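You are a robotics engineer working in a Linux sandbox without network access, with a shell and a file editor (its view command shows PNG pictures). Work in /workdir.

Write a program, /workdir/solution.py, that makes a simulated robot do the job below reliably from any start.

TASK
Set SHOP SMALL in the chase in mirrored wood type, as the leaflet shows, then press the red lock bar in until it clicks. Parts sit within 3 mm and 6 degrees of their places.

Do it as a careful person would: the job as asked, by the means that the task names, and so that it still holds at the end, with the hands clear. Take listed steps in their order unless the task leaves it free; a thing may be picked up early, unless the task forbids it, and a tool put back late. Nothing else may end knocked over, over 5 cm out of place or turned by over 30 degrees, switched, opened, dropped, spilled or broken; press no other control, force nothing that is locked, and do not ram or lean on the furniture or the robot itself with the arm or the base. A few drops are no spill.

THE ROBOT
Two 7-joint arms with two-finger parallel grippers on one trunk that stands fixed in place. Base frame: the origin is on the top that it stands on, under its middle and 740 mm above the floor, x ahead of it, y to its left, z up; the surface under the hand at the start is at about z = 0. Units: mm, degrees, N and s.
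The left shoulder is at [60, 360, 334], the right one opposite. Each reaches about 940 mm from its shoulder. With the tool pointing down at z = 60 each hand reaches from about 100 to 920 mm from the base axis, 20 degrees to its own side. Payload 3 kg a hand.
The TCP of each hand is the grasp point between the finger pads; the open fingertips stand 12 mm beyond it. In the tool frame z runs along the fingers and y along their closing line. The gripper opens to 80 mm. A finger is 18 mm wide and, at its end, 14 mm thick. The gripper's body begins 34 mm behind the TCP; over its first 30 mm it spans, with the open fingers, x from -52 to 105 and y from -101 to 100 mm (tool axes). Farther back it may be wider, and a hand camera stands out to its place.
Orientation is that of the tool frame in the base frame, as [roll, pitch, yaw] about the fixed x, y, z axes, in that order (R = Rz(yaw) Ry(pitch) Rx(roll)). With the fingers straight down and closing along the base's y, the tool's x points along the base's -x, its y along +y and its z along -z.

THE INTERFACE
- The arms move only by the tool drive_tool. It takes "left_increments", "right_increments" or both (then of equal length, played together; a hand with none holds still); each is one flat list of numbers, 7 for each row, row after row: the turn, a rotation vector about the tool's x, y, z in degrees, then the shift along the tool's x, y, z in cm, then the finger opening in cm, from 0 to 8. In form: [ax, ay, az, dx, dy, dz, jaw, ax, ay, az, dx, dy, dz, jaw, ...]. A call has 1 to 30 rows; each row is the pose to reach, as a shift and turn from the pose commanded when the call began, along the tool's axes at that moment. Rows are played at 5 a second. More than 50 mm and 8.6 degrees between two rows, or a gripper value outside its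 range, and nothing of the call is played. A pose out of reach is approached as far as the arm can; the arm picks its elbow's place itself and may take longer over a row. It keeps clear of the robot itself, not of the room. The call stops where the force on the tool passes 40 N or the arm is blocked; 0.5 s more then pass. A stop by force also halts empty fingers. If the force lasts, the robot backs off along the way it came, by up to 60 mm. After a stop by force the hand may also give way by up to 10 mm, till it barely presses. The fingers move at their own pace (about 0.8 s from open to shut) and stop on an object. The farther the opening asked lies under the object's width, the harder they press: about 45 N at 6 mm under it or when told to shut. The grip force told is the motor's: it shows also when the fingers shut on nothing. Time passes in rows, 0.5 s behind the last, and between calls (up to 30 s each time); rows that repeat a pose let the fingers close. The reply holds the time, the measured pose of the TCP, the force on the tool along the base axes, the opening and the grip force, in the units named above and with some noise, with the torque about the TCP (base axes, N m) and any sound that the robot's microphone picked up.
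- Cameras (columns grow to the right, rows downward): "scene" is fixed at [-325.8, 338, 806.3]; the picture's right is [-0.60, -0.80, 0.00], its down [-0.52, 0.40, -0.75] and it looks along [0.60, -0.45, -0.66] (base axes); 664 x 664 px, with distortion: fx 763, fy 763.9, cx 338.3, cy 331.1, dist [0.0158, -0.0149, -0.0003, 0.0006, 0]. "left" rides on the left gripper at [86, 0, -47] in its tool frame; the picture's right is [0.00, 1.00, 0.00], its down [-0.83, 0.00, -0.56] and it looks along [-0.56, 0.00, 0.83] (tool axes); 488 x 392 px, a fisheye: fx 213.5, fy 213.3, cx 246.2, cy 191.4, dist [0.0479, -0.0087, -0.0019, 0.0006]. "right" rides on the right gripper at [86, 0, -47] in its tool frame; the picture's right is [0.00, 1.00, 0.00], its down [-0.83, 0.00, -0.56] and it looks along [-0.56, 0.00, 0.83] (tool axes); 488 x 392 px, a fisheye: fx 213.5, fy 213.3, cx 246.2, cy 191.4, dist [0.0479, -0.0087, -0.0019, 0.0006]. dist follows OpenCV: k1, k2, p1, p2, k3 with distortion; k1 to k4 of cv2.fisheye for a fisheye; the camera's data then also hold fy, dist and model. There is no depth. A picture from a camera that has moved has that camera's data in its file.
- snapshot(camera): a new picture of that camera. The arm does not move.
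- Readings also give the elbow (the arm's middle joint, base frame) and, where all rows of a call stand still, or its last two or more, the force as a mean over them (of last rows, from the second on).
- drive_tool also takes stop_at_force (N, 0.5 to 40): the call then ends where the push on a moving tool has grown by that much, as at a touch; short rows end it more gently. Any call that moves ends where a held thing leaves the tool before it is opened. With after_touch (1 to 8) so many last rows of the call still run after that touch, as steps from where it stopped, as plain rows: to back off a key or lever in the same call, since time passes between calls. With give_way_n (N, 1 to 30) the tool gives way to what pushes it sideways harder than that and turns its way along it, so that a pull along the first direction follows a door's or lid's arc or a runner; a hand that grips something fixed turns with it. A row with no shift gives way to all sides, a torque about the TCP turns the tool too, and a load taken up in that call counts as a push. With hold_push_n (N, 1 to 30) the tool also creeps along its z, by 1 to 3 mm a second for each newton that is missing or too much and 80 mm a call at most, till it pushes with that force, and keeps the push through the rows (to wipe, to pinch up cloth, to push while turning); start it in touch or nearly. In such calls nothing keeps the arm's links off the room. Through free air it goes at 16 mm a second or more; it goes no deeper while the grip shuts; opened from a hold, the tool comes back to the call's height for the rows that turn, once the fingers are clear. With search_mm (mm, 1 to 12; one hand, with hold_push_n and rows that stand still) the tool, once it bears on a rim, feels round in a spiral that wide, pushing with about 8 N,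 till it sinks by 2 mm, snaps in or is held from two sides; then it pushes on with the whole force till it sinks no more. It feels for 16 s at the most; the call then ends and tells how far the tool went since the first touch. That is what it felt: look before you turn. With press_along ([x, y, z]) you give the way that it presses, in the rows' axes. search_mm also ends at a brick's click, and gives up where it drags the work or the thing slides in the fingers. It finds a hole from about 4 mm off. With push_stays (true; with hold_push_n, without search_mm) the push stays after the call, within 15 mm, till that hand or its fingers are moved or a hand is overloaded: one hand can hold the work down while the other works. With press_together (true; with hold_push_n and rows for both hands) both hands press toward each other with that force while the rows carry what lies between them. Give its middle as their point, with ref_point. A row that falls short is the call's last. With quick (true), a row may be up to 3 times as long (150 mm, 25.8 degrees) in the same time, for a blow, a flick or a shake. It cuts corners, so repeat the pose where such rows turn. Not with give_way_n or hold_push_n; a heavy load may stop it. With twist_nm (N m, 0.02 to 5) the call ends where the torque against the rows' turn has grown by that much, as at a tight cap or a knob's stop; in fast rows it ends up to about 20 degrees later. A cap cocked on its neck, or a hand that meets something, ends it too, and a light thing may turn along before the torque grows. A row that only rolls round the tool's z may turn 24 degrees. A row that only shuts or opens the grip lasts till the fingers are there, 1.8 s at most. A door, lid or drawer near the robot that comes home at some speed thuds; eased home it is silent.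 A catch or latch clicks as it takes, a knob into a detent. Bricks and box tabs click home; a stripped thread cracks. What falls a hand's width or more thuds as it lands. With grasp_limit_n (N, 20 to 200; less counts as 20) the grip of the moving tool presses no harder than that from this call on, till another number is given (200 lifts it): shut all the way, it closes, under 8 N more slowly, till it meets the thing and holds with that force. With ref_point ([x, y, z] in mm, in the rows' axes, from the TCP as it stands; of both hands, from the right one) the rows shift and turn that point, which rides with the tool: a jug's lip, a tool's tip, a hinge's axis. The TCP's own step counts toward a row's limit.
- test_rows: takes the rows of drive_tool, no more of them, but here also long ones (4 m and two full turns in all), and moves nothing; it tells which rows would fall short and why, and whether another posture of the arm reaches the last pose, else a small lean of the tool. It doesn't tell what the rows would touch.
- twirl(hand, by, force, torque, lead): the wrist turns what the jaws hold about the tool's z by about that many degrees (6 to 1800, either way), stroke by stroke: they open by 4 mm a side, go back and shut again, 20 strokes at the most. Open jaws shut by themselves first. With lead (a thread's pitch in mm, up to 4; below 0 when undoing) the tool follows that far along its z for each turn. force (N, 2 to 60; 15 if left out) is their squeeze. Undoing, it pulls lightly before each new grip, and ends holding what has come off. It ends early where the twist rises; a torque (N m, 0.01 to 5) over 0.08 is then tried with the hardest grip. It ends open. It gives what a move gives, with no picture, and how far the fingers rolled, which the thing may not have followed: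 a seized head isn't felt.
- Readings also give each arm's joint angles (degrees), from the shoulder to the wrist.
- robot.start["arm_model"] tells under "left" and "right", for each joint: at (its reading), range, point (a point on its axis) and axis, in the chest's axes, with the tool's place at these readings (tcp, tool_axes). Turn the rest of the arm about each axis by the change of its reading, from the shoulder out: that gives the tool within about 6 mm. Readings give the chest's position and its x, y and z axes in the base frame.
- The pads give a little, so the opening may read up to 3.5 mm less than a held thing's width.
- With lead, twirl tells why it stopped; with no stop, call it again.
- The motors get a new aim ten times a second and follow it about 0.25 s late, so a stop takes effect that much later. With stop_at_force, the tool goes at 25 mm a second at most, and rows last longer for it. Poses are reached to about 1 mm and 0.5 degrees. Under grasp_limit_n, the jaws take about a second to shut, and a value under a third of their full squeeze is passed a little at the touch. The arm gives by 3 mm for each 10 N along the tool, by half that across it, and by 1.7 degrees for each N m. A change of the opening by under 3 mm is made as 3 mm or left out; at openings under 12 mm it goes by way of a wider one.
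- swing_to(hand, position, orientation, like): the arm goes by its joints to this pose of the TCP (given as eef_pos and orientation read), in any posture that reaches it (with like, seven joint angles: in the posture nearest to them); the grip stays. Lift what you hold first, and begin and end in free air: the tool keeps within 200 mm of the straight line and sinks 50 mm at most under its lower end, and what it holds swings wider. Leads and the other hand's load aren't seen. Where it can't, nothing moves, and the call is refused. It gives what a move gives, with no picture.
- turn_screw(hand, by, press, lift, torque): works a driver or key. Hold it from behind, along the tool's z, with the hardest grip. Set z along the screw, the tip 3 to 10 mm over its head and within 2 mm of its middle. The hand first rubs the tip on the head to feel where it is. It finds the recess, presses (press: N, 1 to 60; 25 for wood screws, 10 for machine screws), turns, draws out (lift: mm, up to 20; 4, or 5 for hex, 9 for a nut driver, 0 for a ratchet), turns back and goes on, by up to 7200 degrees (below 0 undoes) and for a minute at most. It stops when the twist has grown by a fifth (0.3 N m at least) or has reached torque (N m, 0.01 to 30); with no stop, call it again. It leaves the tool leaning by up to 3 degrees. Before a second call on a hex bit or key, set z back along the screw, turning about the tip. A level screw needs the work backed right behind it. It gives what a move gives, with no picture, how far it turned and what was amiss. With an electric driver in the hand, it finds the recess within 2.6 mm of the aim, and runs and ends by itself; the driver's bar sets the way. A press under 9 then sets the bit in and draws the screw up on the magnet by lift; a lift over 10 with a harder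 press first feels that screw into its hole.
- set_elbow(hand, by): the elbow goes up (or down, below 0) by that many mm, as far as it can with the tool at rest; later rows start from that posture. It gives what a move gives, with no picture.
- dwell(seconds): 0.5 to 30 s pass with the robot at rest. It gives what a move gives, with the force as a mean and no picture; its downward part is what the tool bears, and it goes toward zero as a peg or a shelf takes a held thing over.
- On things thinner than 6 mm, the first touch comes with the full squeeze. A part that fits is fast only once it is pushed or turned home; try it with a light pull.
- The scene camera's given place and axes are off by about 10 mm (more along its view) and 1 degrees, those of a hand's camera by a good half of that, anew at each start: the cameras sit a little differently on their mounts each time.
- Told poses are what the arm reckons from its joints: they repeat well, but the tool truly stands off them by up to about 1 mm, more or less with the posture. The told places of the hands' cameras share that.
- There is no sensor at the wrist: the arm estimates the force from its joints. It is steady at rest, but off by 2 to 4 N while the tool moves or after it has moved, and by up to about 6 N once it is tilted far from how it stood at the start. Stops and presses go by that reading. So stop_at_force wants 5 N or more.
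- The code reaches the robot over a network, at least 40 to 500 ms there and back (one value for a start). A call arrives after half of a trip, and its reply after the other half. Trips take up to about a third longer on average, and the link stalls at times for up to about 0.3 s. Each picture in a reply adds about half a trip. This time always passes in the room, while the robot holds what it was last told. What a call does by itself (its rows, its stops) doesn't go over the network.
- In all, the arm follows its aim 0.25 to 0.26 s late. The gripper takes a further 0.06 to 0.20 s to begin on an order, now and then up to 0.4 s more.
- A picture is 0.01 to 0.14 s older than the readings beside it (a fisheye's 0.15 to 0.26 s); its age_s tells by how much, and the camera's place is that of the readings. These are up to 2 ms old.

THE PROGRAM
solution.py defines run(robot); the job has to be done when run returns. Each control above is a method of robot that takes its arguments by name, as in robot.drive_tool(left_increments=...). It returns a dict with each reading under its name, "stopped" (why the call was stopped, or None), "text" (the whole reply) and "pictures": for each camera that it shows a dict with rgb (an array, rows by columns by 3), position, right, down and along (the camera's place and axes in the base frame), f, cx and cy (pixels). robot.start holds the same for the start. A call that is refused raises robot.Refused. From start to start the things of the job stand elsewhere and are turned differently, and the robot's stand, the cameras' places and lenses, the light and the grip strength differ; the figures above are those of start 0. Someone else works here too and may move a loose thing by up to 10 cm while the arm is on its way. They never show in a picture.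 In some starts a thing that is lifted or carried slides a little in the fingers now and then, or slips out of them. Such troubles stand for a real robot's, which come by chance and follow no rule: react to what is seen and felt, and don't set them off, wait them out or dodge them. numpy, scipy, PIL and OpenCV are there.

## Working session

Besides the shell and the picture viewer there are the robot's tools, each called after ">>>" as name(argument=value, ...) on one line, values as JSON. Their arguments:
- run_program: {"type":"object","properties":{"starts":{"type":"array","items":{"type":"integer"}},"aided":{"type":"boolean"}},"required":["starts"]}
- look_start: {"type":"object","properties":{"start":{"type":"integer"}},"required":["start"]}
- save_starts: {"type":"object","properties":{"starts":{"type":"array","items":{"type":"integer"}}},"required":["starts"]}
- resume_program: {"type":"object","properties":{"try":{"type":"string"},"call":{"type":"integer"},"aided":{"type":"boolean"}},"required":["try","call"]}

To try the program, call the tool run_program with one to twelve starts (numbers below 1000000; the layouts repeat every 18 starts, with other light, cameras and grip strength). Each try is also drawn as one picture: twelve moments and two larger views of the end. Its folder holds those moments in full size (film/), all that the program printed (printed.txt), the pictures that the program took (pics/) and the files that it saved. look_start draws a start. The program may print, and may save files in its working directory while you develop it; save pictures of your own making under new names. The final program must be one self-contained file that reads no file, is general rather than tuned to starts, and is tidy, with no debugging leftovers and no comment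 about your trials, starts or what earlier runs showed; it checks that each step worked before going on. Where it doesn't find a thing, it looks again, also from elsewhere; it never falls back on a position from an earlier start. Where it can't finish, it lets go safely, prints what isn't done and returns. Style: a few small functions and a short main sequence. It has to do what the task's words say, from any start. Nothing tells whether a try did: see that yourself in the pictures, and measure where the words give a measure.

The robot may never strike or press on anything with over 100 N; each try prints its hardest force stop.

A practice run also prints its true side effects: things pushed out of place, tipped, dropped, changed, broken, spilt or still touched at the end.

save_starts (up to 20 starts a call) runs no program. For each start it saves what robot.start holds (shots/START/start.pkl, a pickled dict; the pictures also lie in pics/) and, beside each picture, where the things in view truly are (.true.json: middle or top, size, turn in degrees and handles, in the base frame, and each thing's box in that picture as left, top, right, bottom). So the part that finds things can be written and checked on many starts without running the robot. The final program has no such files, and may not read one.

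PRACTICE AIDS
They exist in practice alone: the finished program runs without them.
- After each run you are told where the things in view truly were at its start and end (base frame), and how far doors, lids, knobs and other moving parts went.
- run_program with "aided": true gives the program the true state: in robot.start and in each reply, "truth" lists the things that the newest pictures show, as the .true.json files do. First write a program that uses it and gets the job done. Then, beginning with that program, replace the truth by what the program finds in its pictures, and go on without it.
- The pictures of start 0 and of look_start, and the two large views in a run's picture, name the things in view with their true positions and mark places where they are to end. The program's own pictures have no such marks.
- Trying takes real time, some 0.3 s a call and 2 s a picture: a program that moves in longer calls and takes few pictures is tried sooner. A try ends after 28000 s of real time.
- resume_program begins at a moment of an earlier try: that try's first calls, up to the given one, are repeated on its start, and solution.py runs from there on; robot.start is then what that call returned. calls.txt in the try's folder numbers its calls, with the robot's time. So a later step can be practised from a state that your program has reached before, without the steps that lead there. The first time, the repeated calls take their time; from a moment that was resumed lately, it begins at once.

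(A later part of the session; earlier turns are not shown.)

```bash
cd /workdir/dev; cat p2_vision.py
```

```text
# ------------------------------------------------------------------ seeing

class View:
    """A hand camera's picture, scaled so that the bench's colour is (1, 1, 1)."""

    def __init__(self, picture, arm, blinds):
        rgb = picture['rgb'].astype(np.float32)
        pixels = rgb[:int(0.7 * len(rgb))].reshape(-1, 3)
        red, green, blue = pixels.T
        wood = (red > 50) & (blue < 0.72 * red) & (green > 0.62 * red) & (green < 0.95 * red)
        self.image = rgb / np.median(pixels[wood] if wood.any() else pixels + 1, axis=0)
        axes = np.column_stack([picture['right'], picture['down'], picture['along']])
        self.told = frame(picture['position'], Rotation.from_matrix(axes))
        self.lens, self.arm, self.tool = picture, arm, arm.tool
        self.blinds = placed(arm.tool, fingers(arm.width) + PALM[:1], 1.5) + blinds

    @property
    def camera(self):
        return self.told @ self.arm.mount

    def project(self, points, nudge=np.eye(4)):
        camera, lens = self.camera @ nudge, self.lens
        p = (points - camera[:3, 3]) @ camera[:3, :3]
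        radius = norm(p[..., :2], axis=-1, keepdims=True) + 1e-9
        angle = np.arctan2(radius, p[..., 2:])
        bent = angle * np.polyval([*lens['dist'][3::-1], 1], np.minimum(angle, 1.3) ** 2)
        return p[..., :2] / radius * bent * (lens['f'], lens['fy']) + (lens['cx'], lens['cy'])

    def shows(self, points, blinds=()):
        size = np.array(self.image.shape[1::-1])
        off_centre = self.project(points) - size / 2
        inside = (abs(off_centre) < size / 2 - 4).all(-1) & (norm(off_centre, axis=-1) < size[0] / 2 - 10)
        inside[inside] = ~hidden(self.camera[:3, 3], points[inside], [*self.blinds, *blinds])
        return inside

    def colours(self, pixels):
        return cv2.remap(self.image, pixels.astype(np.float32), None, cv2.INTER_CUBIC)


def find_edges(view, model, T, span, blinds):
    """Match the model's silhouette with the picture, searching span pixels to each side.

    Returns the model points in view, the pixels found (NaN where none) and the outward directions.
    """
    points = carried(T, model[:, :3])
    one, other = model[:, 3:6] @ T[:3, :3].T, model[:, 6:9] @ T[:3, :3].T
    to_eye = unit(view.camera[:3, 3] - points)
    facing = np.array([(one * to_eye).sum(1), (other * to_eye).sum(1)])
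    use = (facing.max(0) > 0.12) & (facing.min(0) < 0) & view.shows(points, blinds)
    if not use.any():
        return np.zeros((0, 3)), np.zeros((0, 2)), np.zeros((0, 2))
    points, one, other, model = points[use], one[use], other[use], model[use]
    pixels = view.project(points)
    out = unit(view.project(points + np.cross(one, other)) - pixels)[:, ::-1] * (1, -1)
    out *= np.sign(((view.project(points + one + other) - pixels) * out).sum(1))[:, None]
    steps = np.arange(-span - 1, span + 1.1, 0.5)
    profile = (view.colours(pixels[:, None] + out[:, None] * steps[:, None]) * model[:, None, 9:]).sum(2)
    fall, steps = profile[:, :-4] - profile[:, 4:], steps[2:-2]
    best = (fall * (1 - 0.4 * (steps / span) ** 2)).argmax(1).clip(1, len(steps) - 2)
    before, peak, after = (fall[np.arange(len(fall)), best + i] for i in (-1, 0, 1))
    shift = steps[best] + 0.25 * (before - after) / np.minimum(before - 2 * peak + after, -1e-6)
    shift[(peak < 0.04) | (abs(shift - steps[best]) > 0.75)] = np.nan
    return model[:, :3], pixels + out * shift[:, None], out


def fit(model, views, T, leeway, spans=(5, 3, 2, 2), blinds=(), pivot=None, calibrate=False):
    """Refine a pose by its outline; return it and the share of the outline that the pictures bear out.

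    leeway tells how far it may plausibly be off along and about the axes of pivot (its own if none).
    With calibrate, the mounting of the views' camera is refined along with it.
    """
    pivot = T if pivot is None else pivot
    prior = np.diag(1 / np.r_[leeway, [6, 6, 6, 0.7, 0.7, 0.7] if calibrate else []] ** 2)
    change, count = np.zeros(12), len(prior)
    arm, mount = views[0].arm, views[0].arm.mount

    def posed(x):
        return pivot @ pose(*x[:6]) @ inv(pivot) @ T

    def misfit(x):
        nudge = inv(mount @ pose(*change[6:])) @ mount @ pose(*x[6:])
        return np.concatenate([((view.project(carried(posed(x), points), nudge) - pixels) * out).sum(1)
                               for view, (points, pixels, out) in zip(views, matches)])

    for span in spans:
        matches = [find_edges(view, model, posed(change), span, blinds) for view in views]
        error = misfit(change)
        found = np.isfinite(error)
        if found.sum() < 10:
            return T, 0.0
        slope = np.column_stack([(misfit(change + 0.01 * e) - error)[found] / 0.01 for e in np.eye(12)[:count]])
        step = np.zeros(count)
        for _ in range(6):
            weighted = slope.T / (1 + ((error[found] + slope @ step) / (0.2 * span)) ** 2) / (0.4 * span) ** 2
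            step = -np.linalg.solve(weighted @ slope + prior, weighted @ error[found] + prior @ change[:count])
        change[:count] += step
        arm.mount = mount @ pose(*change[6:])
    return posed(change), np.mean(abs(np.nan_to_num(misfit(change), nan=9)) < 0.8)


class Plan:
    """A view as it lies on a level plane, seen from above."""

    def __init__(self, view, height, scale, reach, blinds=()):
        self.eye, self.scale = view.camera[:3, 3], scale
        steps = np.arange(-reach, reach, scale)
        x, y = np.meshgrid(self.eye[0] + steps, self.eye[1] + steps)
        self.points = np.dstack([x, y, np.full(x.shape, height)])
        coarse = view.shows(self.eye + (self.points[::3, ::3] - self.eye) / (1 - height / self.eye[2]), blinds)
        self.seen = np.kron(coarse, np.ones((3, 3), bool))[:len(x), :len(x)]
        red, green, blue = np.moveaxis(view.colours(view.project(self.points)), -1, 0)
        self.redness = (red - green) / (abs(red + green) + 0.1)
        self.reddish = np.clip((self.redness - 0.05) / 0.1, 0, 1) * self.seen
        self.dark = np.clip((0.65 - red) / 0.4, 0, 1) * (1 - self.reddish) * self.seen
        self.bench = (abs(self.redness) < 0.07) & (abs(blue - green) < 0.25 * green) & (green > 0.4)
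        self.white = np.clip((np.minimum(blue, 2.5 * red) - 1.1) / 0.3, 0, 1) * self.seen

    def blobs(self, shade, level, least, most, on_bench=0.0):
        """The patches of a shade whose area is in a range and that are wholly in view, as masks."""
        count, labels, stats, _ = cv2.connectedComponentsWithStats(np.uint8(shade > level))
        for i in range(1, count):
            if least < stats[i, cv2.CC_STAT_AREA] * self.scale ** 2 < most:
                mask = cv2.dilate(np.uint8(labels == i), np.ones((5, 5))) > 0
                around = cv2.dilate(np.uint8(mask), np.ones((13, 13))) > mask
                if self.seen[mask].mean() > 0.9 and self.bench[around].mean() >= on_bench:
                    yield mask

    def match(self, shade, mask, points, turns):
        """Of several poses of a cloud, the one that looks most like a blob: the likeness and its pose there."""
        spots, weights = self.points[mask], shade[mask]
        middle = weights @ spots / weights.sum()
        slant = (self.eye - middle)[:2] / (self.eye - middle)[2]
        turned = carried(turns, points)
        flat = turned[..., :2] - (turned[..., 2:] - middle[2]) * slant
        centres = flat.mean(1)
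        cells = np.rint((flat - centres[:, None] + (middle - spots[0])[:2]) / self.scale).astype(int)
        own = np.rint((spots - spots[0])[:, :2] / self.scale).astype(int)
        low = min(cells.min(), own.min())
        sheets = np.zeros((len(turns), *[max(cells.max(), own.max()) - low + 1] * 2), bool)
        sheets[np.arange(len(turns))[:, None], cells[..., 0] - low, cells[..., 1] - low] = True
        likeness = sheets[:, own[:, 0] - low, own[:, 1] - low] @ weights / np.sqrt(sheets.sum((1, 2))) / norm(weights)
        best = likeness.argmax()
        return likeness[best], pose(*(middle[:2] - centres[best])) @ turns[best]


def headings(step, whole=360):
    return np.array([pose(rz=a) for a in np.arange(0, whole, step)])


def find_chase(views):
    """The chase's rough pose, from the view that shows it best; None if none does."""
    matches = []
    for view in views:
        plan = Plan(view, RIM, 4.0, 520)
        matches += [plan.match(plan.dark, mask, CHASE_CLOUD, headings(4))
                    for mask in plan.blobs(plan.dark, 0.55, 5000, 16000)]
    likeness, T = max(matches, key=lambda m: m[0], default=(0, None))
    return T if likeness > 0.7 else None


def find_leaflet(views):
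    """The leaflet's pose, by its lower edge: white behind it and bench in front; None if it isn't seen."""
    x, y = np.meshgrid(*[np.arange(-250, 251, 5.0)] * 2)
    matches = []
    for view in views:
        plan = Plan(view, 0, 5.0, 700)
        shade = np.float32(2 * plan.white - plan.seen)
        for turn in headings(3):
            along, back = x * turn[0, 0] + y * turn[1, 0], x * turn[0, 1] + y * turn[1, 1]
            sheet = (abs(along) < 210) & (back > 0) & (back < 15)
            around = (abs(along) < 245) & (back > -20) & (back < 15) & ~sheet
            score = cv2.filter2D(shade, -1, sheet / sheet.sum() - around / around.sum())
            score[(plan.points - plan.eye) @ turn[:3, 1] < 0] = 0
            matches.append((score.max(), pose(*plan.points.reshape(-1, 3)[score.argmax()]) @ turn, view))
    score, T, view = max(matches, key=lambda m: m[0])
    if score < 1.0:
        return None
    T = fit(LEAFLET_EDGES, [view], T @ SHEET, (10, 10, 0.1, 0.1, 0.1, 3), (8, 5, 3, 2), pivot=T)[0]
    return T @ inv(SHEET)


@dataclass(eq=False)
class Part:
    name: str
    pose: np.ndarray
    range: float = 0      # from how far it was seen
    support: float = 1    # how much of its outline was seen

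    @property
    def kind(self):
        return KINDS[self.name]

    @property
    def middle(self):
        return (self.pose @ (0, 0, self.kind.size[2] / 2, 1))[:3]

    def boxes(self, margin=0):
        return placed(self.pose, self.kind.boxes, margin)


def rests(kind):
    """The ways in which a part may lie on the bench, each at all headings."""
    upright = headings(7.5, 180 if kind.either_way else 360)
    return [upright] if kind.colour == 'black' else [upright, headings(7.5) @ kind.resting(pose(rx=90))]


def refit(part, view, blinds, leeway=(5, 5, 0.5, 0.3, 0.3, 8)):
    """A part as a view shows it, starting from where it is thought to be."""
    if part.name == 'bar':
        leeway = np.maximum(leeway, (0, 0, 1, 3, 3, 0))    # it rocks on its side
    T, support = fit(part.kind.edges, [view], part.pose, leeway, blinds=blinds, pivot=pose(*part.middle))
    covered = 1 - view.shows(carried(T, part.kind.cloud[::7]), blinds).mean()
    return Part(part.name, T, norm(part.middle - view.camera[:3, 3]) + 1000 * covered, support)


def find_parts(view, blinds):
    """The loose parts in a view."""
    plan = Plan(view, 20, 1.5, min(520, 2.6 * view.camera[2, 3]), blinds)
    blobs = [(plan.dark, mask, 'black') for mask in plan.blobs(plan.dark, 0.5, 120, 1300, 0.2)]
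    blobs += [(plan.reddish, mask, 'red' if np.percentile(plan.redness[mask], 85) > 0.34 else 'brown')
              for mask in plan.blobs(plan.reddish, 0.5, 600, 7000, 0.2)]
    parts = []
    for shade, mask, colour in blobs:
        guesses = [(*plan.match(shade, mask, kind.cloud, turns), name)
                   for name, kind in KINDS.items() if kind.colour == colour for turns in rests(kind)]
        best = max(likeness for likeness, _, _ in guesses)
        fits = [(likeness, refit(Part(name, T), view, blinds)) for likeness, T, name in guesses
                if likeness > max(0.72, best - 0.07)]
        if fits:
            likeness, part = max(fits, key=lambda f: f[0] + 0.3 * f[1].support)
            part.likeness = likeness
            if part.support > 0.45:
                parts.append(part)
    return parts
```

```bash
cd /workdir/dev; cat p3_arm.py; cat p4_job.py; cat t_vis.py
```

```text
# ------------------------------------------------------------------ the arms

DOWN = pose(ry=180)
LIFT = 40    # how far a hand hovers above where it grips or lets go
PALM = [box((-24, -101, -100), (24, 101, -34)), box((-52, -45, -85), (-24, 45, -42)),
        box((24, -18, -85), (105, 18, -55)), box((66, -18, -55), (92, 18, -34))]
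PALM_POINTS = outline(placed(np.eye(4), PALM, 3), 35)
MAST = [box((-48, -48, 0), (48, 48, 100)), box((-112, -30, 95), (78, 30, 128)),
        box((-25, -25, 0), (25, 25, 900), pose(z=110, ry=-18))]


def fingers(opening):
    """Tips and shanks, in the tool frame."""
    inner = opening / 2
    finger = [box((-9, inner, -9), (9, inner + 14.5, 12)), box((-11, inner, -36), (11, inner + 26, -9))]
    return finger + placed(pose(rz=180), finger)


def hand_points(opening):
    return np.vstack([PALM_POINTS, outline(fingers(opening)[::2], 9.5), outline(fingers(opening)[1::2], 30)])


def raised(T, by=LIFT):
    return pose(z=by) @ T


class Arm:
    def __init__(self, robot, side):
        self.robot, self.side, self.out = robot, side, 1 if side == 'left' else -1
        model, chest = robot.start['arm_model'][side], robot.start['chest position']
        self.zero, self.axes, self.pivots = np.array(model['at']), unit(np.array(model['axis'])), np.add(model['point'], chest)
        self.low, self.high = (np.array(model['range']) + (4, -4)).T
        self.zero_tool = frame(np.add(model['tcp'], chest), Rotation.from_matrix(np.transpose(model['tool_axes'])))
        self.shoulder = self.pivots[0]
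        self.base = placed(pose(*self.shoulder[:2]), [box((-155, -95, 0), (72, 95, 20)), box((-135, -70, 0), (62, 70, 140)),
                                                      box((-58, -58, 0), (58, 58, 390))])
        self.mount = np.eye(4)    # how the camera truly sits, against its told place
        self.jaw, self.parked = 80, False
        self.note(robot.start)

    def note(self, reply):
        self.tool = frame(reply[f'{self.side}_eef_pos'],
                          Rotation.from_euler('xyz', reply[f'{self.side}_orientation'], degrees=True))
        self.joints = np.array(reply[f'{self.side}_joint angles'])
        self.width = reply[f'{self.side}_grip_width']
        return reply

    def drive(self, poses=(), jaw=None, step=25, rest=0, **options):
        """Go in straight lines through poses, at most step mm a row, and rest there for some rows."""
        self.jaw = self.jaw if jaw is None else jaw
        path = [self.tool]
        for target in poses:
            start, way = path[-1], offset(inv(path[-1]) @ target)
            count = int(max(norm(way[:3]) / step, norm(way[3:]) / min(step, 8))) + 1
            path += [start @ pose(*way * (i + 1) / count) for i in range(count)]
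        path = path[1:] + path[-1:] * rest
        for first in range(0, len(path), 30):
            rows = [offset(inv(self.tool) @ T) for T in path[first:first + 30]]
            flat = [float(v) for row in rows for v in (*row[3:], *row[:3] / 10, self.jaw / 10)]
            reply = self.note(self.robot.drive_tool(**{f'{self.side}_increments': flat}, **options))
            if reply['stopped']:
                break
        return reply

    def swing(self, joints):
        target = self.chain(joints[None])[0][0]
        self.parked = False
        try:
            reply = self.note(self.robot.swing_to(
                hand=self.side, position=target[:3, 3].tolist(), like=joints.tolist(),
                orientation=Rotation.from_matrix(target[:3, :3]).as_euler('xyz', degrees=True).tolist()))
        except self.robot.Refused as refusal:
            raise Setback(f'the {self.side} arm was refused a move: {refusal}') from None
        if reply['stopped'] or apart(self.tool, target)[0] > 5:
            raise Setback(f"the {self.side} arm didn't arrive: {reply['stopped']}")

    def chain(self, joints):
        """For postures: the tool's poses, and the points and axes of the joints."""
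        T, pivots, axes = np.eye(4)[None].repeat(len(joints), 0), [], []
        for angles, pivot, axis in zip((joints - self.zero).T, self.pivots, self.axes):
            pivots.append(T[:, :3, :3] @ pivot + T[:, :3, 3])
            axes.append(T[:, :3, :3] @ axis)
            link = np.eye(4)[None].repeat(len(joints), 0)
            link[:, :3, :3] = Rotation.from_rotvec(np.outer(angles, axis), degrees=True).as_matrix()
            link[:, :3, 3] = pivot - link[:, :3, :3] @ pivot
            T = T @ link
        return T @ self.zero_tool, np.stack(pivots, 1), np.stack(axes, 1)

    def solve(self, targets, joints, rounds=25):
        """Postures for tool poses, each from a first guess, and whether they reach."""
        step = np.zeros_like(joints)
        for _ in range(rounds):
            tools, pivots, axes = self.chain(joints)
            turn = Rotation.from_matrix(targets[:, :3, :3] @ tools[:, :3, :3].swapaxes(1, 2)).as_rotvec()
            error = np.hstack([targets[:, :3, 3] - tools[:, :3, 3], 200 * turn])
            stuck = ((joints <= self.low) & (step <= 0)) | ((joints >= self.high) & (step >= 0))
            ease = np.where(stuck, 0.02, (1, 1, 0.4, 1, 1, 1, 1))
            J = np.concatenate([np.cross(axes, tools[:, None, :3, 3] - pivots), 200 * axes], 2) * ease[..., None]
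            step = np.degrees(J @ np.linalg.solve(J.swapaxes(1, 2) @ J + 30 * np.eye(6), error[..., None]))[..., 0] * ease
            joints = np.clip(joints + step / np.maximum(1, abs(step).max(1, keepdims=True) / 25), self.low, self.high)
        return joints, norm(error, axis=1) < 0.5

    def links(self, joints):
        """For postures: the tool's poses, and balls that cover the arm from the upper arm on, with their radii."""
        tools, pivots, axes = self.chain(joints)
        elbow, wrist, flange, back = pivots[:, 3], pivots[:, 4], pivots[:, 6], -tools[:, :3, 2]
        balls = [0.4 * pivots[:, 0] + 0.6 * elbow, elbow, (2 * elbow + wrist) / 3, (elbow + 2 * wrist) / 3,
                 wrist + 55 * axes[:, 5], wrist - 55 * axes[:, 5], flange + 107 * back, flange + 30 * back]
        return tools, np.stack(balls, 1), np.array([80, 100, 70, 75, 62, 62, 58, 58])

    def boxes(self):
        """The room that this arm takes up as it stands."""
        _, balls, radii = self.links(self.joints[None])
        shoulder = box((-58, -130, -75), (58, 130, 60), pose(*self.shoulder, rz=-self.out * self.joints[0]))
        return [*self.base, shoulder, *placed(self.tool, PALM + fingers(self.width)),
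                *[box(ball - 0.9 * r, ball + 0.9 * r) for ball, r in zip(balls[0], radii)]]

    def clearance(self, joints, points, tall, low=()):
        """For postures: the least gap to tall and low obstacles. The points ride with the tool."""
        tools, balls, radii = self.links(joints)
        return np.min([distance(carried(tools, points), [*tall, *low, *placed(np.eye(4), self.base, 8)]).min(1),
                       (distance(balls, [*tall, *low[:1]]) - radii).min(1),
                       (distance(balls[:, 4:], self.base) - radii[4:]).min(1)], axis=0)

    def postures(self, targets, tall, lift=LIFT):
        """For tool poses: the easiest posture a lift above each, from which it is reached, and its cost (inf if none)."""
        shapes = np.array([(*shape, roll) for roll in (-135, 45) for shape in
                           [(0, 20, 0, 130, 0, 30), (-30, 15, 10, 163, -115, 0), (30, 15, -10, 163, 115, 0)]], float)
        targets = np.repeat(targets, len(shapes), axis=0)
        guesses = np.resize(shapes, (len(targets), 7))
        reach = targets[:, :2, 3] - self.shoulder[:2]
        guesses[:, 0] -= self.out * np.degrees(np.arctan2(reach[:, 1], reach[:, 0]))
        lower, reached = self.solve(targets, guesses)
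        upper, hovers = self.solve(raised(targets, lift), lower, 8)
        good = reached & hovers & (abs(upper - lower).max(1) < 30) & (abs(lower[:, 2]) < 80) & (lower[:, 3] > 35)
        cost = np.where(good, 0, np.inf)
        for joints in (lower[good], upper[good]) if good.any() else ():
            gap = self.clearance(joints, PALM_POINTS, tall)
            slack = np.minimum(joints - self.low, self.high - joints)
            cost[good] += (np.where(gap > 0, np.exp(-abs(gap) / 8), np.inf) + np.exp(-slack / 5).sum(1)
                           + (joints[:, 2] / 70) ** 2 + (joints[:, 4] / 120) ** 2 + np.exp((35 - joints[:, 3]) / 12))
        best = cost.reshape(-1, len(shapes)).argmin(1) + np.arange(0, len(cost), len(shapes))
        return upper[best], cost[best]

    def route(self, goal, points, tall, low):
        """The postures to swing through on a clear way to a goal posture."""
        allowed = min(0, *self.clearance(np.array([self.joints, goal]), points, tall, low) - 1)
        stops, legs = [self.joints, goal], {}

        def clear(leg):
            if leg not in legs:
                a, b = stops[leg[0]], stops[leg[1]]
                joints = np.linspace(a, b, int(abs(b - a).max() / 4) + 3)
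                tcp = self.chain(joints)[0][:, :3, 3]
                legs[leg] = (norm(tcp - np.linspace(tcp[0], tcp[-1], len(tcp)), axis=1).max() < 170
                             and tcp[:, 2].min() > min(tcp[0, 2], tcp[-1, 2]) - 40
                             and self.clearance(joints, points, tall, low).min() >= allowed)
            return legs[leg]

        if clear((0, 1)):
            return [goal]
        asides = [(0, 0, 25), (0, 0, 60), (0, 0, 140), (0, 0, 280), *[(x, y, 40) for x, y in rectangle(80, 80)], (-170, 0, 60)]
        guesses = np.repeat(np.linspace(self.joints, goal, 5), len(asides), axis=0)
        targets = self.chain(guesses)[0]
        targets[:, :3, 3] += np.tile(asides, (5, 1))
        ways, reached = self.solve(targets, guesses, 15)
        stops += list(ways[reached & (self.clearance(ways, points, tall, low) > 0)])
        heights = self.chain(np.array(stops))[0][:, 2, 3]
        paths = [(0, *via, 1) for count in (1, 2) for via in itertools.permutations(range(2, len(stops)), count)]
        paths.sort(key=lambda p: sum(norm(stops[a] - stops[b]) + 15 + 0.3 * heights[b] for a, b in zip(p, p[1:])))
        for path in paths:
            if all(clear(leg) for leg in ((0, path[1]), (path[-2], 1), *zip(path, path[1:]))):
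                return [stops[i] for i in path[1:]]
        raise Setback(f'the {self.side} arm finds no clear way')


# ------------------------------------------------------------------ what is where

def slab(height):
    return box((-2000, -2000, -500), (2000, 2000, height))


def hand_at(x, y, z, heading):
    """A tool pose with the fingers down and the camera looking along a heading."""
    return pose(x, y, z, rz=heading) @ DOWN


# Hand poses from which the left camera looks over the bench; the right one's are their mirror images.
OVERVIEW = [(420, 250, 310, 0), (400, 220, 310, 180)]
SEARCH = [(450, 480, 200, 0), (380, 480, 200, 180), (330, 60, 200, 0), (300, 60, 220, 180), (400, 250, 200, 90),
          (400, 250, 200, -90), (100, 690, 220, -90), (-20, 90, 320, 180), (640, 330, 320, -90), (640, 330, 320, 90)]


class Bench:
    """The robot at its bench, and what it knows of the things there."""

    def __init__(self, robot):
        self.robot = robot
        self.arms = [Arm(robot, 'left'), Arm(robot, 'right')]
        self.chase = self.leaflet = None
        self.loose, self.set = [], []

    def other(self, arm):
        return self.arms[1 - self.arms.index(arm)]

    def tall(self, arm, parked=True):
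        """What an arm has to keep clear of, with the other arm parked or as it stands."""
        other = self.other(arm)
        leaflet = [slab(275)] if self.leaflet is None else placed(self.leaflet, LEAFLET_BOXES, 8)
        return leaflet + placed(np.eye(4), MAST + other.boxes(other.park if parked else other.joints), 10)

    def low(self, but=None):
        """The bench, the chase and the parts, which the fingers have to keep clear of."""
        parts = [b for part in self.loose + self.set if part is not but for b in part.boxes(1.5)]
        return [slab(1.5)] + placed(self.chase, CHASE_WALLS + CHASE_PLATE, 1) + parts

    def travel(self, arm, joints, load=None):
        """Swing an arm to a posture above all parts, with the other arm out of its way."""
        other = self.other(arm)
        if not other.parked and joints is not arm.park:
            self.travel(other, other.park)
        points = hand_points(arm.width) if load is None else np.vstack([hand_points(arm.width), load])
        low = [slab(32)] + [b for part in self.loose + self.set if part.middle[2] > 17 for b in part.boxes(3)]
        for stop in arm.route(joints, points, self.tall(arm, parked=False), low):
            arm.swing(stop)
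        arm.parked = joints is arm.park

    def hover(self, arm, tool):
        joints, cost = arm.postures(tool[None], self.tall(arm), 0)
        if np.isinf(cost[0]):
            raise Setback(f"the {arm.side} hand can't get there")
        self.travel(arm, joints[0])

    def snap(self, arm, jaw=None):
        arm.drive(jaw=jaw, rest=2 if jaw in (None, arm.jaw) else 5)
        other = self.other(arm)
        picture = self.robot.snapshot(camera=arm.side)['pictures'][arm.side]
        return View(picture, arm, MAST + arm.base + other.boxes(other.joints))

    def views(self, arm, tools):
        """Pictures from those of some tool poses that the arm can get to."""
        for tool in tools:
            try:
                self.hover(arm, tool)
            except Setback:
                continue
            yield self.snap(arm, 80)

    def sweep(self, spots):
        for arm in self.arms:
            yield from self.views(arm, [hand_at(x, arm.out * y, z, arm.out * turn) for x, y, z, turn in spots])

    def blinds(self):
        return placed(self.leaflet, LEAFLET_BOXES, 6) + placed(self.chase, [box((-85, -77, 0), (85, 77, RIM + 1))]) + \
            [b for part in self.set for b in part.boxes(1)]

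    def notice(self, view):
        """Bring the list of loose parts up to date with a view."""
        found, kept = find_parts(view, self.blinds()), []
        for old in self.loose:
            twins = [part for part in found if distance(part.middle[None], old.boxes(6)) < 0]
            if twins:
                if min(part.range for part in twins) > max(old.range + 20, 230):
                    found = [part for part in found if part not in twins] + [old]
                continue
            again = refit(old, view, placed(self.leaflet, LEAFLET_BOXES, 6))
            if again.range > 330:
                kept.append(old)
            elif again.support > 0.6:
                kept.append(again if again.range < max(old.range, 230) else old)
        self.loose = kept + found

    def survey(self):
        """Find the chase, the leaflet and the parts, and measure against the chase how the cameras sit."""
        for arm in self.arms:
            arm.drive([raised(arm.tool, max(0, 320 - arm.tool[2, 3]))], 80)
        views, further = list(self.sweep(OVERVIEW)), self.sweep([(x, y, 320, turn) for x, y, _, turn in SEARCH])
        self.chase, self.leaflet = find_chase(views), find_leaflet(views)
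        while self.chase is None or self.leaflet is None:
            views.append(next(further, None))
            if views[-1] is None:
                raise Setback("the chase or the leaflet can't be found")
            self.chase, self.leaflet = find_chase(views), find_leaflet(views)
        for arm in self.arms[::-1]:
            close = list(self.views(arm, [self.chase @ pose(rz=turn) @ hand_at(-15, 0, 120, 0) for turn in (0, 90, 180)]))
            own = close + [view for view in views if view.arm is arm]
            self.chase, support = fit(CHASE_EDGES, own, self.chase, (10, 10, 0.1, 0.05, 0.05, 4),
                                      (14, 10, 7, 5, 3, 2, 2), calibrate=True)
            if len(close) < 2 or support < 0.6:
                raise Setback(f"the {arm.side} camera can't be checked against the chase")
            views += close
        self.leaflet = find_leaflet(views[:len(views) - 6])
        for view in views:
            self.notice(view)

    def find(self, name):
        """A loose part of this name; the one nearest to the chase goes first."""
        further = self.sweep(OVERVIEW + SEARCH)
        while not any(part.name == name for part in self.loose):
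            view = next(further, None)
            if view is None:
                raise Setback(f"the {name} can't be found")
            self.notice(view)
        return min((part for part in self.loose if part.name == name),
                   key=lambda part: norm(part.middle - self.chase[:3, 3]))


# ------------------------------------------------------------------ choosing a grip

SPARE = 12    # how much wider than a part the fingers come down


@dataclass
class Move:
    """A way to carry a part: the arm, its pose in the part's frame, and its postures above both ends."""
    arm: Arm
    grip: np.ndarray
    width: float
    start: np.ndarray
    cost: float
    goal: np.ndarray = None
    end: np.ndarray = None


def setting_grips(kind):
    height, width = kind.grip
    return [(pose(z=height, rz=turn) @ DOWN, width, 0) for turn in (0, 180)]


def laying_grips(kind):
    """Grips from all sides and at several depths, each with its width and its cost."""
    onto = [pose(rz=90), np.eye(4), pose(rx=90)]
    return [(pose(*point) @ onto[axis] @ pose(ry=lean) @ pose(z=back, rz=turn) @ DOWN, width, back / 10)
            for point, axis, width in kind.holds for lean in np.arange(0, 360, 7.5) for turn in (0, 180)
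            for back in (0, 5, 10)]


def approaches(bench, arm, part, tools, widths):
    """For tool poses at a part: the postures above them and their costs (inf where the hand has no room)."""
    joints, costs = np.zeros((len(tools), 7)), np.full(len(tools), np.inf)
    tall = bench.tall(arm)
    obstacles = tall + bench.low(but=part)
    lean = np.degrees(np.arccos(np.clip(-tools[:, 2, 2], -1, 1)))
    for width in set(widths):
        mine = (lean < 56) & (abs(tools[:, 2, 1]) < 0.2) & (np.array(widths) == width)
        gap = distance(carried(tools[mine], hand_points(width + SPARE)), obstacles).min(1, initial=np.inf)
        costs[mine] = np.where(gap > 0, np.exp(-abs(gap) / 2) + (lean[mine] / 35) ** 2, np.inf)
    free = np.isfinite(costs)
    if free.any():
        joints[free], strain = arm.postures(tools[free], tall)
        costs[free] += strain
    return joints, costs


def pickups(bench, part, grips):
    """The ways to take a part up with these grips, the easiest first."""
    moves = []
    for arm in bench.arms:
        joints, costs = approaches(bench, arm, part, part.pose @ np.array([g[0] for g in grips]), [g[1] for g in grips])
        for (grip, width, extra), start, cost in zip(grips, joints, costs):
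            failures = sum(arm is a and apart(T, part.pose @ grip) < (15, 20) for a, T in bench.failed)
            if np.isfinite(cost):
                moves.append(Move(arm, grip, width, start, cost + extra + 0.4 * arm.parked + 4 * failures))
    return sorted(moves, key=lambda move: move.cost)


def plan_setting(bench, part, goal):
    """The easiest move that takes a part straight to its goal in the chase; None if there is none."""
    moves = []
    goals = [goal, goal @ pose(rz=180)] if part.kind.either_way else [goal]
    for move in pickups(bench, part, setting_grips(part.kind)):
        ends, costs = move.arm.postures(np.array(goals) @ move.grip, bench.tall(move.arm), LIFT - BED)
        moves += [replace(move, goal=T, end=end, cost=move.cost + cost + abs(end - move.start).max() / 400)
                  for T, end, cost in zip(goals, ends, costs) if np.isfinite(cost)]
    return min(moves, key=lambda move: move.cost, default=None)


def free_spots(bench, part):
    """A few places near the chase with room for a part and the fingers, the roomiest first."""
    spots = carried(bench.chase, np.array([(x, y, 3.0) for x in range(-300, 301, 30) for y in range(-210, 31, 30)]))
    room = np.minimum(distance(spots, bench.low(but=part)[1:]) - part.kind.size.max() / 2,
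                      distance(spots, placed(bench.leaflet, LEAFLET_BOXES) + MAST + [b for arm in bench.arms for b in arm.base]) - 110)
    chosen = []
    for i in np.argsort(-room):
        if room[i] > 12 and len(chosen) < 5 and all(norm(spots[i] - spot) > 100 for spot in chosen):
            chosen.append(spots[i])
    return [pose(x, y) for x, y, _ in chosen]


def plan_laying(bench, part, goal):
    """A move that lays a part out on the bench, upright if possible, so that it is nearer to being set."""
    starts = pickups(bench, part, laying_grips(part.kind))
    spots = np.array([spot @ turn for spot in free_spots(bench, part) for turn in headings(45)]).reshape(-1, 4, 4)
    upright = part.pose[2, 2] > 0.7
    as_it_lies = part.kind.resting(pose(*[0] * 3, *offset(part.pose)[3:]))
    for rest in [np.eye(4)] if upright else [np.eye(4), as_it_lies]:
        moves = []
        for move in [m for m in starts if (rest @ m.grip)[2, 2] < -0.55][:12]:
            ends, costs = approaches(bench, move.arm, part, spots @ rest @ move.grip, [move.width] * len(spots))
            moves += [replace(move, goal=T, end=end, cost=move.cost + cost + abs(end - move.start).max() / 200)
                      for T, end, cost in zip(spots @ rest, ends, costs) if np.isfinite(cost)]
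        for move in sorted(moves, key=lambda m: m.cost)[:10]:
            if move.goal[2, 2] < 0.7 or bench.imagine(part, move.goal, goal):
                return move
    return None


import pickle,time,sys
exec(''.join(open(f'/workdir/dev/{f}.py').read() for f in ('p1_geometry','p2_vision','p3_arm')))
np.set_printoptions(suppress=True,precision=2,linewidth=160)
class FA: pass
def mk(s,arms):
    a=arms[s['side']]; a.tool=frame(s['p'],Rotation.from_matrix(s['R'])); a.width=s['jaw']; return View(s,a)
def draw(view,im,P,col,k=2):
    for p in view.project(P): cv2.circle(im,(int((p[0]+.5)*k*16-8),int((p[1]+.5)*k*16-8)),12,col,-1,cv2.LINE_AA,4)
def yaw(T): return np.degrees(np.arctan2(T[1,0],T[0,0]))
if __name__=='__main__':
    S=pickle.load(open('/workdir/runs/004_start0/shots.pkl','rb'))
    arms={k:FA() for k in('left','right')}
    for a in arms.values(): a.mount=np.eye(4)
    V=[mk(s,arms) for s in S]
    t=time.time(); T=find_chase([V[24],V[0]]); print(T[:3,3],yaw(T),time.time()-t)
    t=time.time(); Lf=find_leaflet([V[24]]); print(Lf[:3,3],yaw(Lf),time.time()-t, (Lf@[0,96.5,0,1]))
    t=time.time(); T2,sup=fit(CHASE_EDGES,[V[2],V[5],V[9]],T,(10,10,.1,.05,.05,3),(16,12,8,5,3,2,2),calibrate=True); print(T2[:3,3],yaw(T2),sup,offset(arms['right'].mount),time.time()-t)
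    arms['left'].mount=pose(*np.load('/tmp/calL.npy'))
    bl=placed(Lf,LEAFLET_BOXES,5)+placed(T2,[box((-86,-78,0),(86,78,21))])
    for i in (0,2,5,11,13,17,18,24,31,36,37,38,40,43,46,48,49,57):
        t=time.time(); P=find_parts(V[i],bl); print(i,'%.1fs'%(time.time()-t),'; '.join(f'{p.name} {p.middle[0]:.1f},{p.middle[1]:.1f},{p.middle[2]:.1f} y{yaw(p.pose):.1f} r{p.range:.0f} l{p.likeness:.2f}' for p in P))
    ims=[]
    for i in (24,57):
        im=cv2.resize(S[i]['rgb'],None,fx=1.6,fy=1.6,interpolation=cv2.INTER_CUBIC)
        draw(V[i],im,carried(V[i].tool,outline(fingers(S[i]['jaw']),3)),(0,255,0),1.6); draw(V[i],im,carried(V[i].tool,outline(PALM[:1],8)),(0,255,255),1.6)
        draw(V[i],im,carried(Lf@SHEET,LEAFLET_EDGES[:,:3]),(255,0,255),1.6); ims.append(im)
    cv2.imwrite('/tmp/m0.png',np.hstack(ims)[...,::-1])
```

```bash
cd /workdir; ls runs; cat dev/base.py dev/kin0.py dev/e3.py; python -c "
import pickle
s=pickle.load(open('shots/0/start.pkl','rb'))
for k,v in s.items():
    if k!='pictures': print(k,v)
"; cat shots/0/pics/000_scene.true.json
```

```text
002_start1
003_start0
004_start0
005_start9
006_start9
import numpy as np, cv2, pickle
from scipy.spatial.transform import Rotation as Rot

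def down(yaw, pitch=0.0):
    """Fingers down, camera behind; yaw turns about z, pitch leans the fingers forward."""
    return (Rot.from_euler('z', yaw, degrees=True) * Rot.from_euler('y', -pitch, degrees=True)).as_matrix() @ np.diag([-1., 1., -1.])

class Arm:
    def __init__(self, robot, side):
        self.robot, self.side = robot, side
        self.take(robot.start)
        self.jaw = min(80., robot.start[side + '_grip_width'])
    def take(self, r):
        self.r = r
        self.p = np.array(r[self.side + '_eef_pos'], float)
        self.R = Rot.from_euler('xyz', r[self.side + '_orientation'], degrees=True).as_matrix()
    def go(self, p, R=None, jaw=None, step=40., turn=8., hold=0, **kw):
        R = self.R if R is None else R
        p = np.array(p, float)
        if jaw is not None: self.jaw = jaw
        while True:
            d = self.R.T @ (p - self.p)
            w = Rot.from_matrix(self.R.T @ R).as_rotvec(degrees=True)
            n = int(max(1, np.ceil(np.linalg.norm(d) / step), np.ceil(np.linalg.norm(w) / turn)))
            rows = [[*(w * k / n), *(d * k / n / 10), self.jaw / 10] for k in range(1, min(n, 30) + 1)]
            rows += [rows[-1]] * min(hold, 30 - len(rows))
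            r = self.robot.drive_tool(**{self.side + '_increments': [float(v) for row in rows for v in row]}, **kw)
            self.take(r)
            if n <= 30 or r['stopped']: return r
    def cam_at(self, c, R, **kw):
        return self.go(np.array(c) - R @ np.array([86., 0, -47]), R, **kw)
def pose(p=(0, 0, 0), R=np.eye(3)):
    T = np.eye(4); T[:3, :3] = R; T[:3, 3] = p
    return T

class Chain:
    def __init__(self, start, side):
        m = start['arm_model'][side]
        self.at = np.array(m['at']); self.lo, self.hi = np.array(m['range']).T
        self.axis = np.array(m['axis']); self.axis /= np.linalg.norm(self.axis, axis=1)[:, None]
        self.point = np.array(m['point']) + start['chest position']
        self.tool = pose(np.add(m['tcp'], start['chest position']), Rot.from_matrix(np.array(m['tool_axes']).T).as_matrix())
    def fk(self, q):
        q = np.atleast_2d(q); T = np.tile(np.eye(4), (len(q), 1, 1)); P = []; A = []
        for j in range(7):
            P.append(T[:, :3, :3] @ self.point[j] + T[:, :3, 3]); A.append(T[:, :3, :3] @ self.axis[j])
            S = np.tile(np.eye(4), (len(q), 1, 1))
            S[:, :3, :3] = Rot.from_rotvec(np.outer(q[:, j] - self.at[j], self.axis[j]), degrees=True).as_matrix()
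            S[:, :3, 3] = self.point[j] - S[:, :3, :3] @ self.point[j]
            T = T @ S
        return T @ self.tool, np.stack(P, 1), np.stack(A, 1)
    def ik(self, T, q, lock=2, margin=3, n=40):
        q = np.array(np.atleast_2d(q), float)
        for _ in range(n):
            F, P, A = self.fk(q)
            e = np.hstack([T[..., :3, 3] - F[:, :3, 3], 200 * Rot.from_matrix(T[..., :3, :3] @ F[:, :3, :3].transpose(0, 2, 1)).as_rotvec()])
            J = np.concatenate([np.cross(A, F[:, None, :3, 3] - P), 200 * A], 2)
            if lock is not None: J[:, lock] = 0
            d = np.degrees(np.linalg.solve(J @ J.transpose(0, 2, 1) + 50 * np.eye(7), J @ e[..., None])[..., 0])
            q = np.clip(q + d / np.maximum(1, abs(d).max(1, keepdims=True) / 20), self.lo + margin, self.hi - margin)
        return q, np.linalg.norm(e, axis=1)
def run(robot):
    np.set_printoptions(suppress=True, precision=1, linewidth=160)
    L, Rr = Arm(robot, 'left'), Arm(robot, 'right')
    ch = {a: Chain(robot.start, a.side) for a in (L, Rr)}
    shots = []
    def snap(a, tag):
        r = robot.snapshot(camera=a.side); s = dict(r['pictures'][a.side]); s.update(tag=tag, side=a.side, p=a.p, R=a.R, jaw=a.jaw); shots.append(s); return r
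    def show(a, tag):
        r = a.r
        print(tag, r['t'], r['stopped'], a.p, np.array(r[a.side + '_joint angles']), r[a.side + '_contact_force'], [k + ': ' + str(v) for k, v in r.items() if k != 'text' and k != 'truth' and not k.startswith(('left_', 'right_', 'chest', 'pic', 'stopped')) and k != 't' and 'allow' not in k])
    def swing(a, p, R, seed=None):
        s = 1 if a is Rr else -1
        if seed is None:
            b = np.degrees(np.arctan2(p[1] + 360 * s, p[0] - 60)) * s
            seed = [[b, 10, 0, 130, 0, 40, j7] for j7 in (-150, -45, 60)]
        q, e = ch[a].ik(pose(p, R), seed); q = q[e.argmin()]
        try:
            a.take(robot.swing_to(hand=a.side, position=[float(v) for v in p], orientation=Rot.from_matrix(R).as_euler('xyz', degrees=True).tolist(), like=q.tolist()))
            show(a, 'swing %s %.1f' % (q, e.min()))
        except robot.Refused as x: print('refused', q, x)
    L.go(L.p + [0, 0, 50]); Rr.go(Rr.p + [0, 0, 20])
    swing(L, [350, 330, 330], down(0)); print(L.r['text'][:60], L.r['text'][-200:])
    swing(Rr, [400, -400, 300], down(0))
    swing(Rr, [350, 20, 260], down(90, 60)); robot.dwell(seconds=.5); snap(Rr, 'hand')
    swing(L, [350, 330, 330], down(90)); robot.dwell(seconds=.5); snap(Rr, 'hand')
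    swing(Rr, [400, -400, 300], down(0))
    swing(L, [100, 720, 300], down(90))
    # touch tests
    for pitch in (0, -20, -30, -40, 30, 45, 55, 62, 70):
        R = down(-90 if pitch < 0 else 0, pitch)
        if pitch > 0: R = down(-60, pitch)
        swing(Rr, [450, -480, 130], R)
        Rr.go([450, -480, 75], R)
        Rr.go([450, -480, 5], R, step=4, stop_at_force=6); show(Rr, 'touch %d' % pitch)
        Rr.go([450, -480, 130], R)
    swing(Rr, [450, -400, 100], down(0))
    Rr.go([380, -150, 100], down(90)); show(Rr, 'drive')
    Rr.go([380, -150, 100], down(0)); show(Rr, 'drive')
    Rr.go([380, -150, 100], down(-90)); show(Rr, 'drive')
    Rr.go([250, 100, 100], down(-45)); show(Rr, 'drive')
    Rr.go([250, 300, 100], down(45)); show(Rr, 'drive')
    Rr.go([400, -400, 100], down(0)); show(Rr, 'drive')
    swing(Rr, [200, -480, 80], down(45), [[-60, 15, 0, 165, -125, 0, 40]])
    print(robot.test_rows(right_increments=[0,0,0,0,0,4.5,8])['text'])
    Rr.go([200, -480, 40]); show(Rr, 'drive')
    snap(Rr, 'near')
    Rr.go([200, -480, 80]); show(Rr, 'drive')
    swing(Rr, [380, -150, 80], down(90))
    swing(Rr, [380, -150, 80], down(-90))
    pickle.dump(shots, open('shots.pkl', 'wb'))
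stopped None
text t: 0.0
left_eef_pos: [620.1, 28.6, 296.0]
left_orientation: [-180.0, 0.0, -180.0]
left_contact_force: [0.0, 0.0, 0.0]
left_ft_torque: [0.0, 0.0, 0.0]
left_grip_width: 80.0
left_grip_force: 0.2
left_joint angles: [26.0, 19.6, 5.2, 97.6, -2.0, 62.9, 31.9]
left_elbow: [221.0, 273.0, 604.0]
right_eef_pos: [447.6, -494.3, 347.9]
right_orientation: [-180.0, 0.0, 179.8]
right_contact_force: [0.0, 0.0, 0.0]
right_ft_torque: [0.0, 0.0, 0.0]
right_grip_width: 80.0
right_grip_force: 0.0
right_joint angles: [-19.0, -24.8, -0.1, 141.7, 0.0, 63.1, -18.9]
right_elbow: [6.0, -341.1, 656.1]
chest position: [0.0, 0.2, 334.2]
chest axes: [[1.0, 0.0, 0.0], [0.0, 1.0, 0.0], [0.0, 0.0, 1.0]]
t 0.0
left_eef_pos [620.1, 28.6, 296.0]
left_orientation [-180.0, 0.0, -180.0]
left_contact_force [0.0, 0.0, 0.0]
left_ft_torque [0.0, 0.0, 0.0]
left_grip_width 80.0
left_grip_force 0.2
left_joint angles [26.0, 19.6, 5.2, 97.6, -2.0, 62.9, 31.9]
left_elbow [221.0, 273.0, 604.0]
right_eef_pos [447.6, -494.3, 347.9]
right_orientation [-180.0, 0.0, 179.8]
right_contact_force [0.0, 0.0, 0.0]
right_ft_torque [0.0, 0.0, 0.0]
right_grip_width 80.0
right_grip_force 0.0
right_joint angles [-19.0, -24.8, -0.1, 141.7, 0.0, 63.1, -18.9]
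right_elbow [6.0, -341.1, 656.1]
chest position [0.0, 0.2, 334.2]
chest axes [[1.0, 0.0, 0.0], [0.0, 1.0, 0.0], [0.0, 0.0, 1.0]]
arm_model {'left': {'at': [26.01, 19.59, 5.24, 97.56, -1.99, 62.93, 31.86], 'range': [[-164.0, 164.0], [-99.0, 99.0], [-164.0, 164.0], [6.0, 174.0], [-164.0, 164.0], [-33.0, 179.0], [-209.0, 119.0]], 'point': [[60.0, 360.0, 0.0], [60.0, 360.0, 0.0], [155.2, 313.5, 297.7], [221.5, 272.8, 270.2], [545.3, 75.0, 168.9], [545.3, 75.0, 168.9], [620.1, 28.5, 61.9]], 'axis': [[0.0, 0.0, -1.0], [0.4386, 0.8987, 0.0], [-0.3014, 0.1471, -0.9421], [0.5141, 0.8572, -0.0306], [-0.7564, 0.4699, 0.455], [0.5278, 0.8494, 0.0003], [-0.0002, -0.0002, 1.0]], 'slides': [False, False, False, False, False, False, False], 'tcp': [620.1, 28.6, -38.1], 'tool_axes': [[-1.0, 0.0, -0.0002], [0.0, 1.0, 0.0002], [0.0002, 0.0002, -1.0]]}, 'right': {'at': [-19.01, -24.76, -0.1, 141.72, -0.02, 63.05, -18.92], 'range': [[-164.0, 164.0], [-99.0, 99.0], [-164.0, 164.0], [6.0, 174.0], [-164.0, 164.0], [-33.0, 179.0], [-209.0, 119.0]], 'point': [[60.0, -360.0, 0.0], [60.0, -360.0, 0.0], [-65.1, -316.9, 287.0], [5.7, -341.4, 321.5], [364.5, -465.6, 220.9], [364.5, -465.6, 220.9], [447.6, -494.3, 113.9]], 'axis': [[0.0, 0.0, 1.0], [0.3258, 0.9455, 0.0], [-0.3959, 0.1364, 0.9081], [0.3272, 0.9449, 0.0007], [0.8423, -0.2913, -0.4535], [0.3271, 0.945, 0.0005], [-0.0001, 0.0005, -1.0]], 'slides': [False, False, False, False, False, False, False], 'tcp': [447.6, -494.3, 13.9], 'tool_axes': [[-1.0, 0.003, 0.0001], [0.003, 1.0, 0.0005], [-0.0001, 0.0005, -1.0]]}}
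{"time_s": 0.0, "things": [{"name": "type letter s", "centre": [154.0, 72.0, 12.0], "size": [24.0, 42.0, 23.0], "yaw": -139.0, "tilt": 0, "foot_top_z": [0.0, 23.0], "box": [245, 504, 275, 544]}, {"name": "type letter h", "centre": [566.0, 221.0, 12.0], "size": [28.0, 42.0, 23.0], "yaw": -111.0, "tilt": 0, "foot_top_z": [0.0, 23.0], "box": [8, 369, 30, 400]}, {"name": "type letter o", "centre": [283.0, 16.0, 12.0], "size": [26.0, 42.0, 23.0], "yaw": -52.0, "tilt": 0, "foot_top_z": [0.0, 23.0], "box": [224, 424, 261, 454]}, {"name": "type letter p", "centre": [397.0, 154.0, 12.0], "size": [22.0, 42.0, 23.0], "yaw": -87.0, "tilt": 0, "foot_top_z": [0.0, 23.0], "box": [96, 417, 128, 452]}, {"name": "type letter s", "centre": [404.0, 13.0, 12.0], "size": [24.0, 42.0, 23.0], "yaw": 56.0, "tilt": 0, "foot_top_z": [0.0, 23.0], "box": [190, 371, 209, 402]}, {"name": "type letter m", "centre": [562.0, 155.0, 12.0], "size": [35.0, 42.0, 23.0], "yaw": 139.0, "tilt": 0, "foot_top_z": [0.0, 23.0], "box": [44, 353, 82, 381]}, {"name": "type letter a", "centre": [236.0, -219.0, 12.0], "size": [31.0, 42.0, 23.0], "yaw": -84.0, "tilt": 0, "foot_top_z": [0.0, 23.0], "box": [378, 367, 414, 401]}, {"name": "type letter l", "centre": [136.0, 157.0, 12.0], "size": [20.0, 42.0, 23.0], "yaw": 152.0, "tilt": 0, "foot_top_z": [0.0, 23.0], "box": [188, 558, 227, 587]}, {"name": "type letter l", "centre": [320.0, 227.0, 12.0], "size": [20.0, 42.0, 23.0], "yaw": -82.0, "tilt": 0, "foot_top_z": [0.0, 23.0]}, {"name": "spacing block", "centre": [300.0, -401.0, 9.0], "size": [30.0, 42.0, 18.0], "yaw": -155.0, "tilt": 0, "foot_top_z": [0.0, 18.0], "box": [441, 299, 469, 327]}, {"name": "spacing strip", "centre": [256.0, -299.0, 9.0], "size": [130.0, 10.0, 18.0], "yaw": -171.0, "tilt": 0, "foot_top_z": [0.0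, 18.0], "box": [392, 329, 453, 374]}, {"name": "lock bar", "centre": [577.0, -453.0, 10.0], "size": [130.0, 20.0, 36.0], "yaw": 119.0, "tilt": 90, "foot_top_z": [0.0, 20.0], "box": [358, 204, 392, 250]}, {"name": "type setting leaflet", "centre": [605.0, -124.0, 133.0], "size": [420.0, 193.0, 265.0], "yaw": -81.0, "tilt": 0, "foot_top_z": [0.0, 265.0], "box": [45, 91, 338, 378]}]}
```

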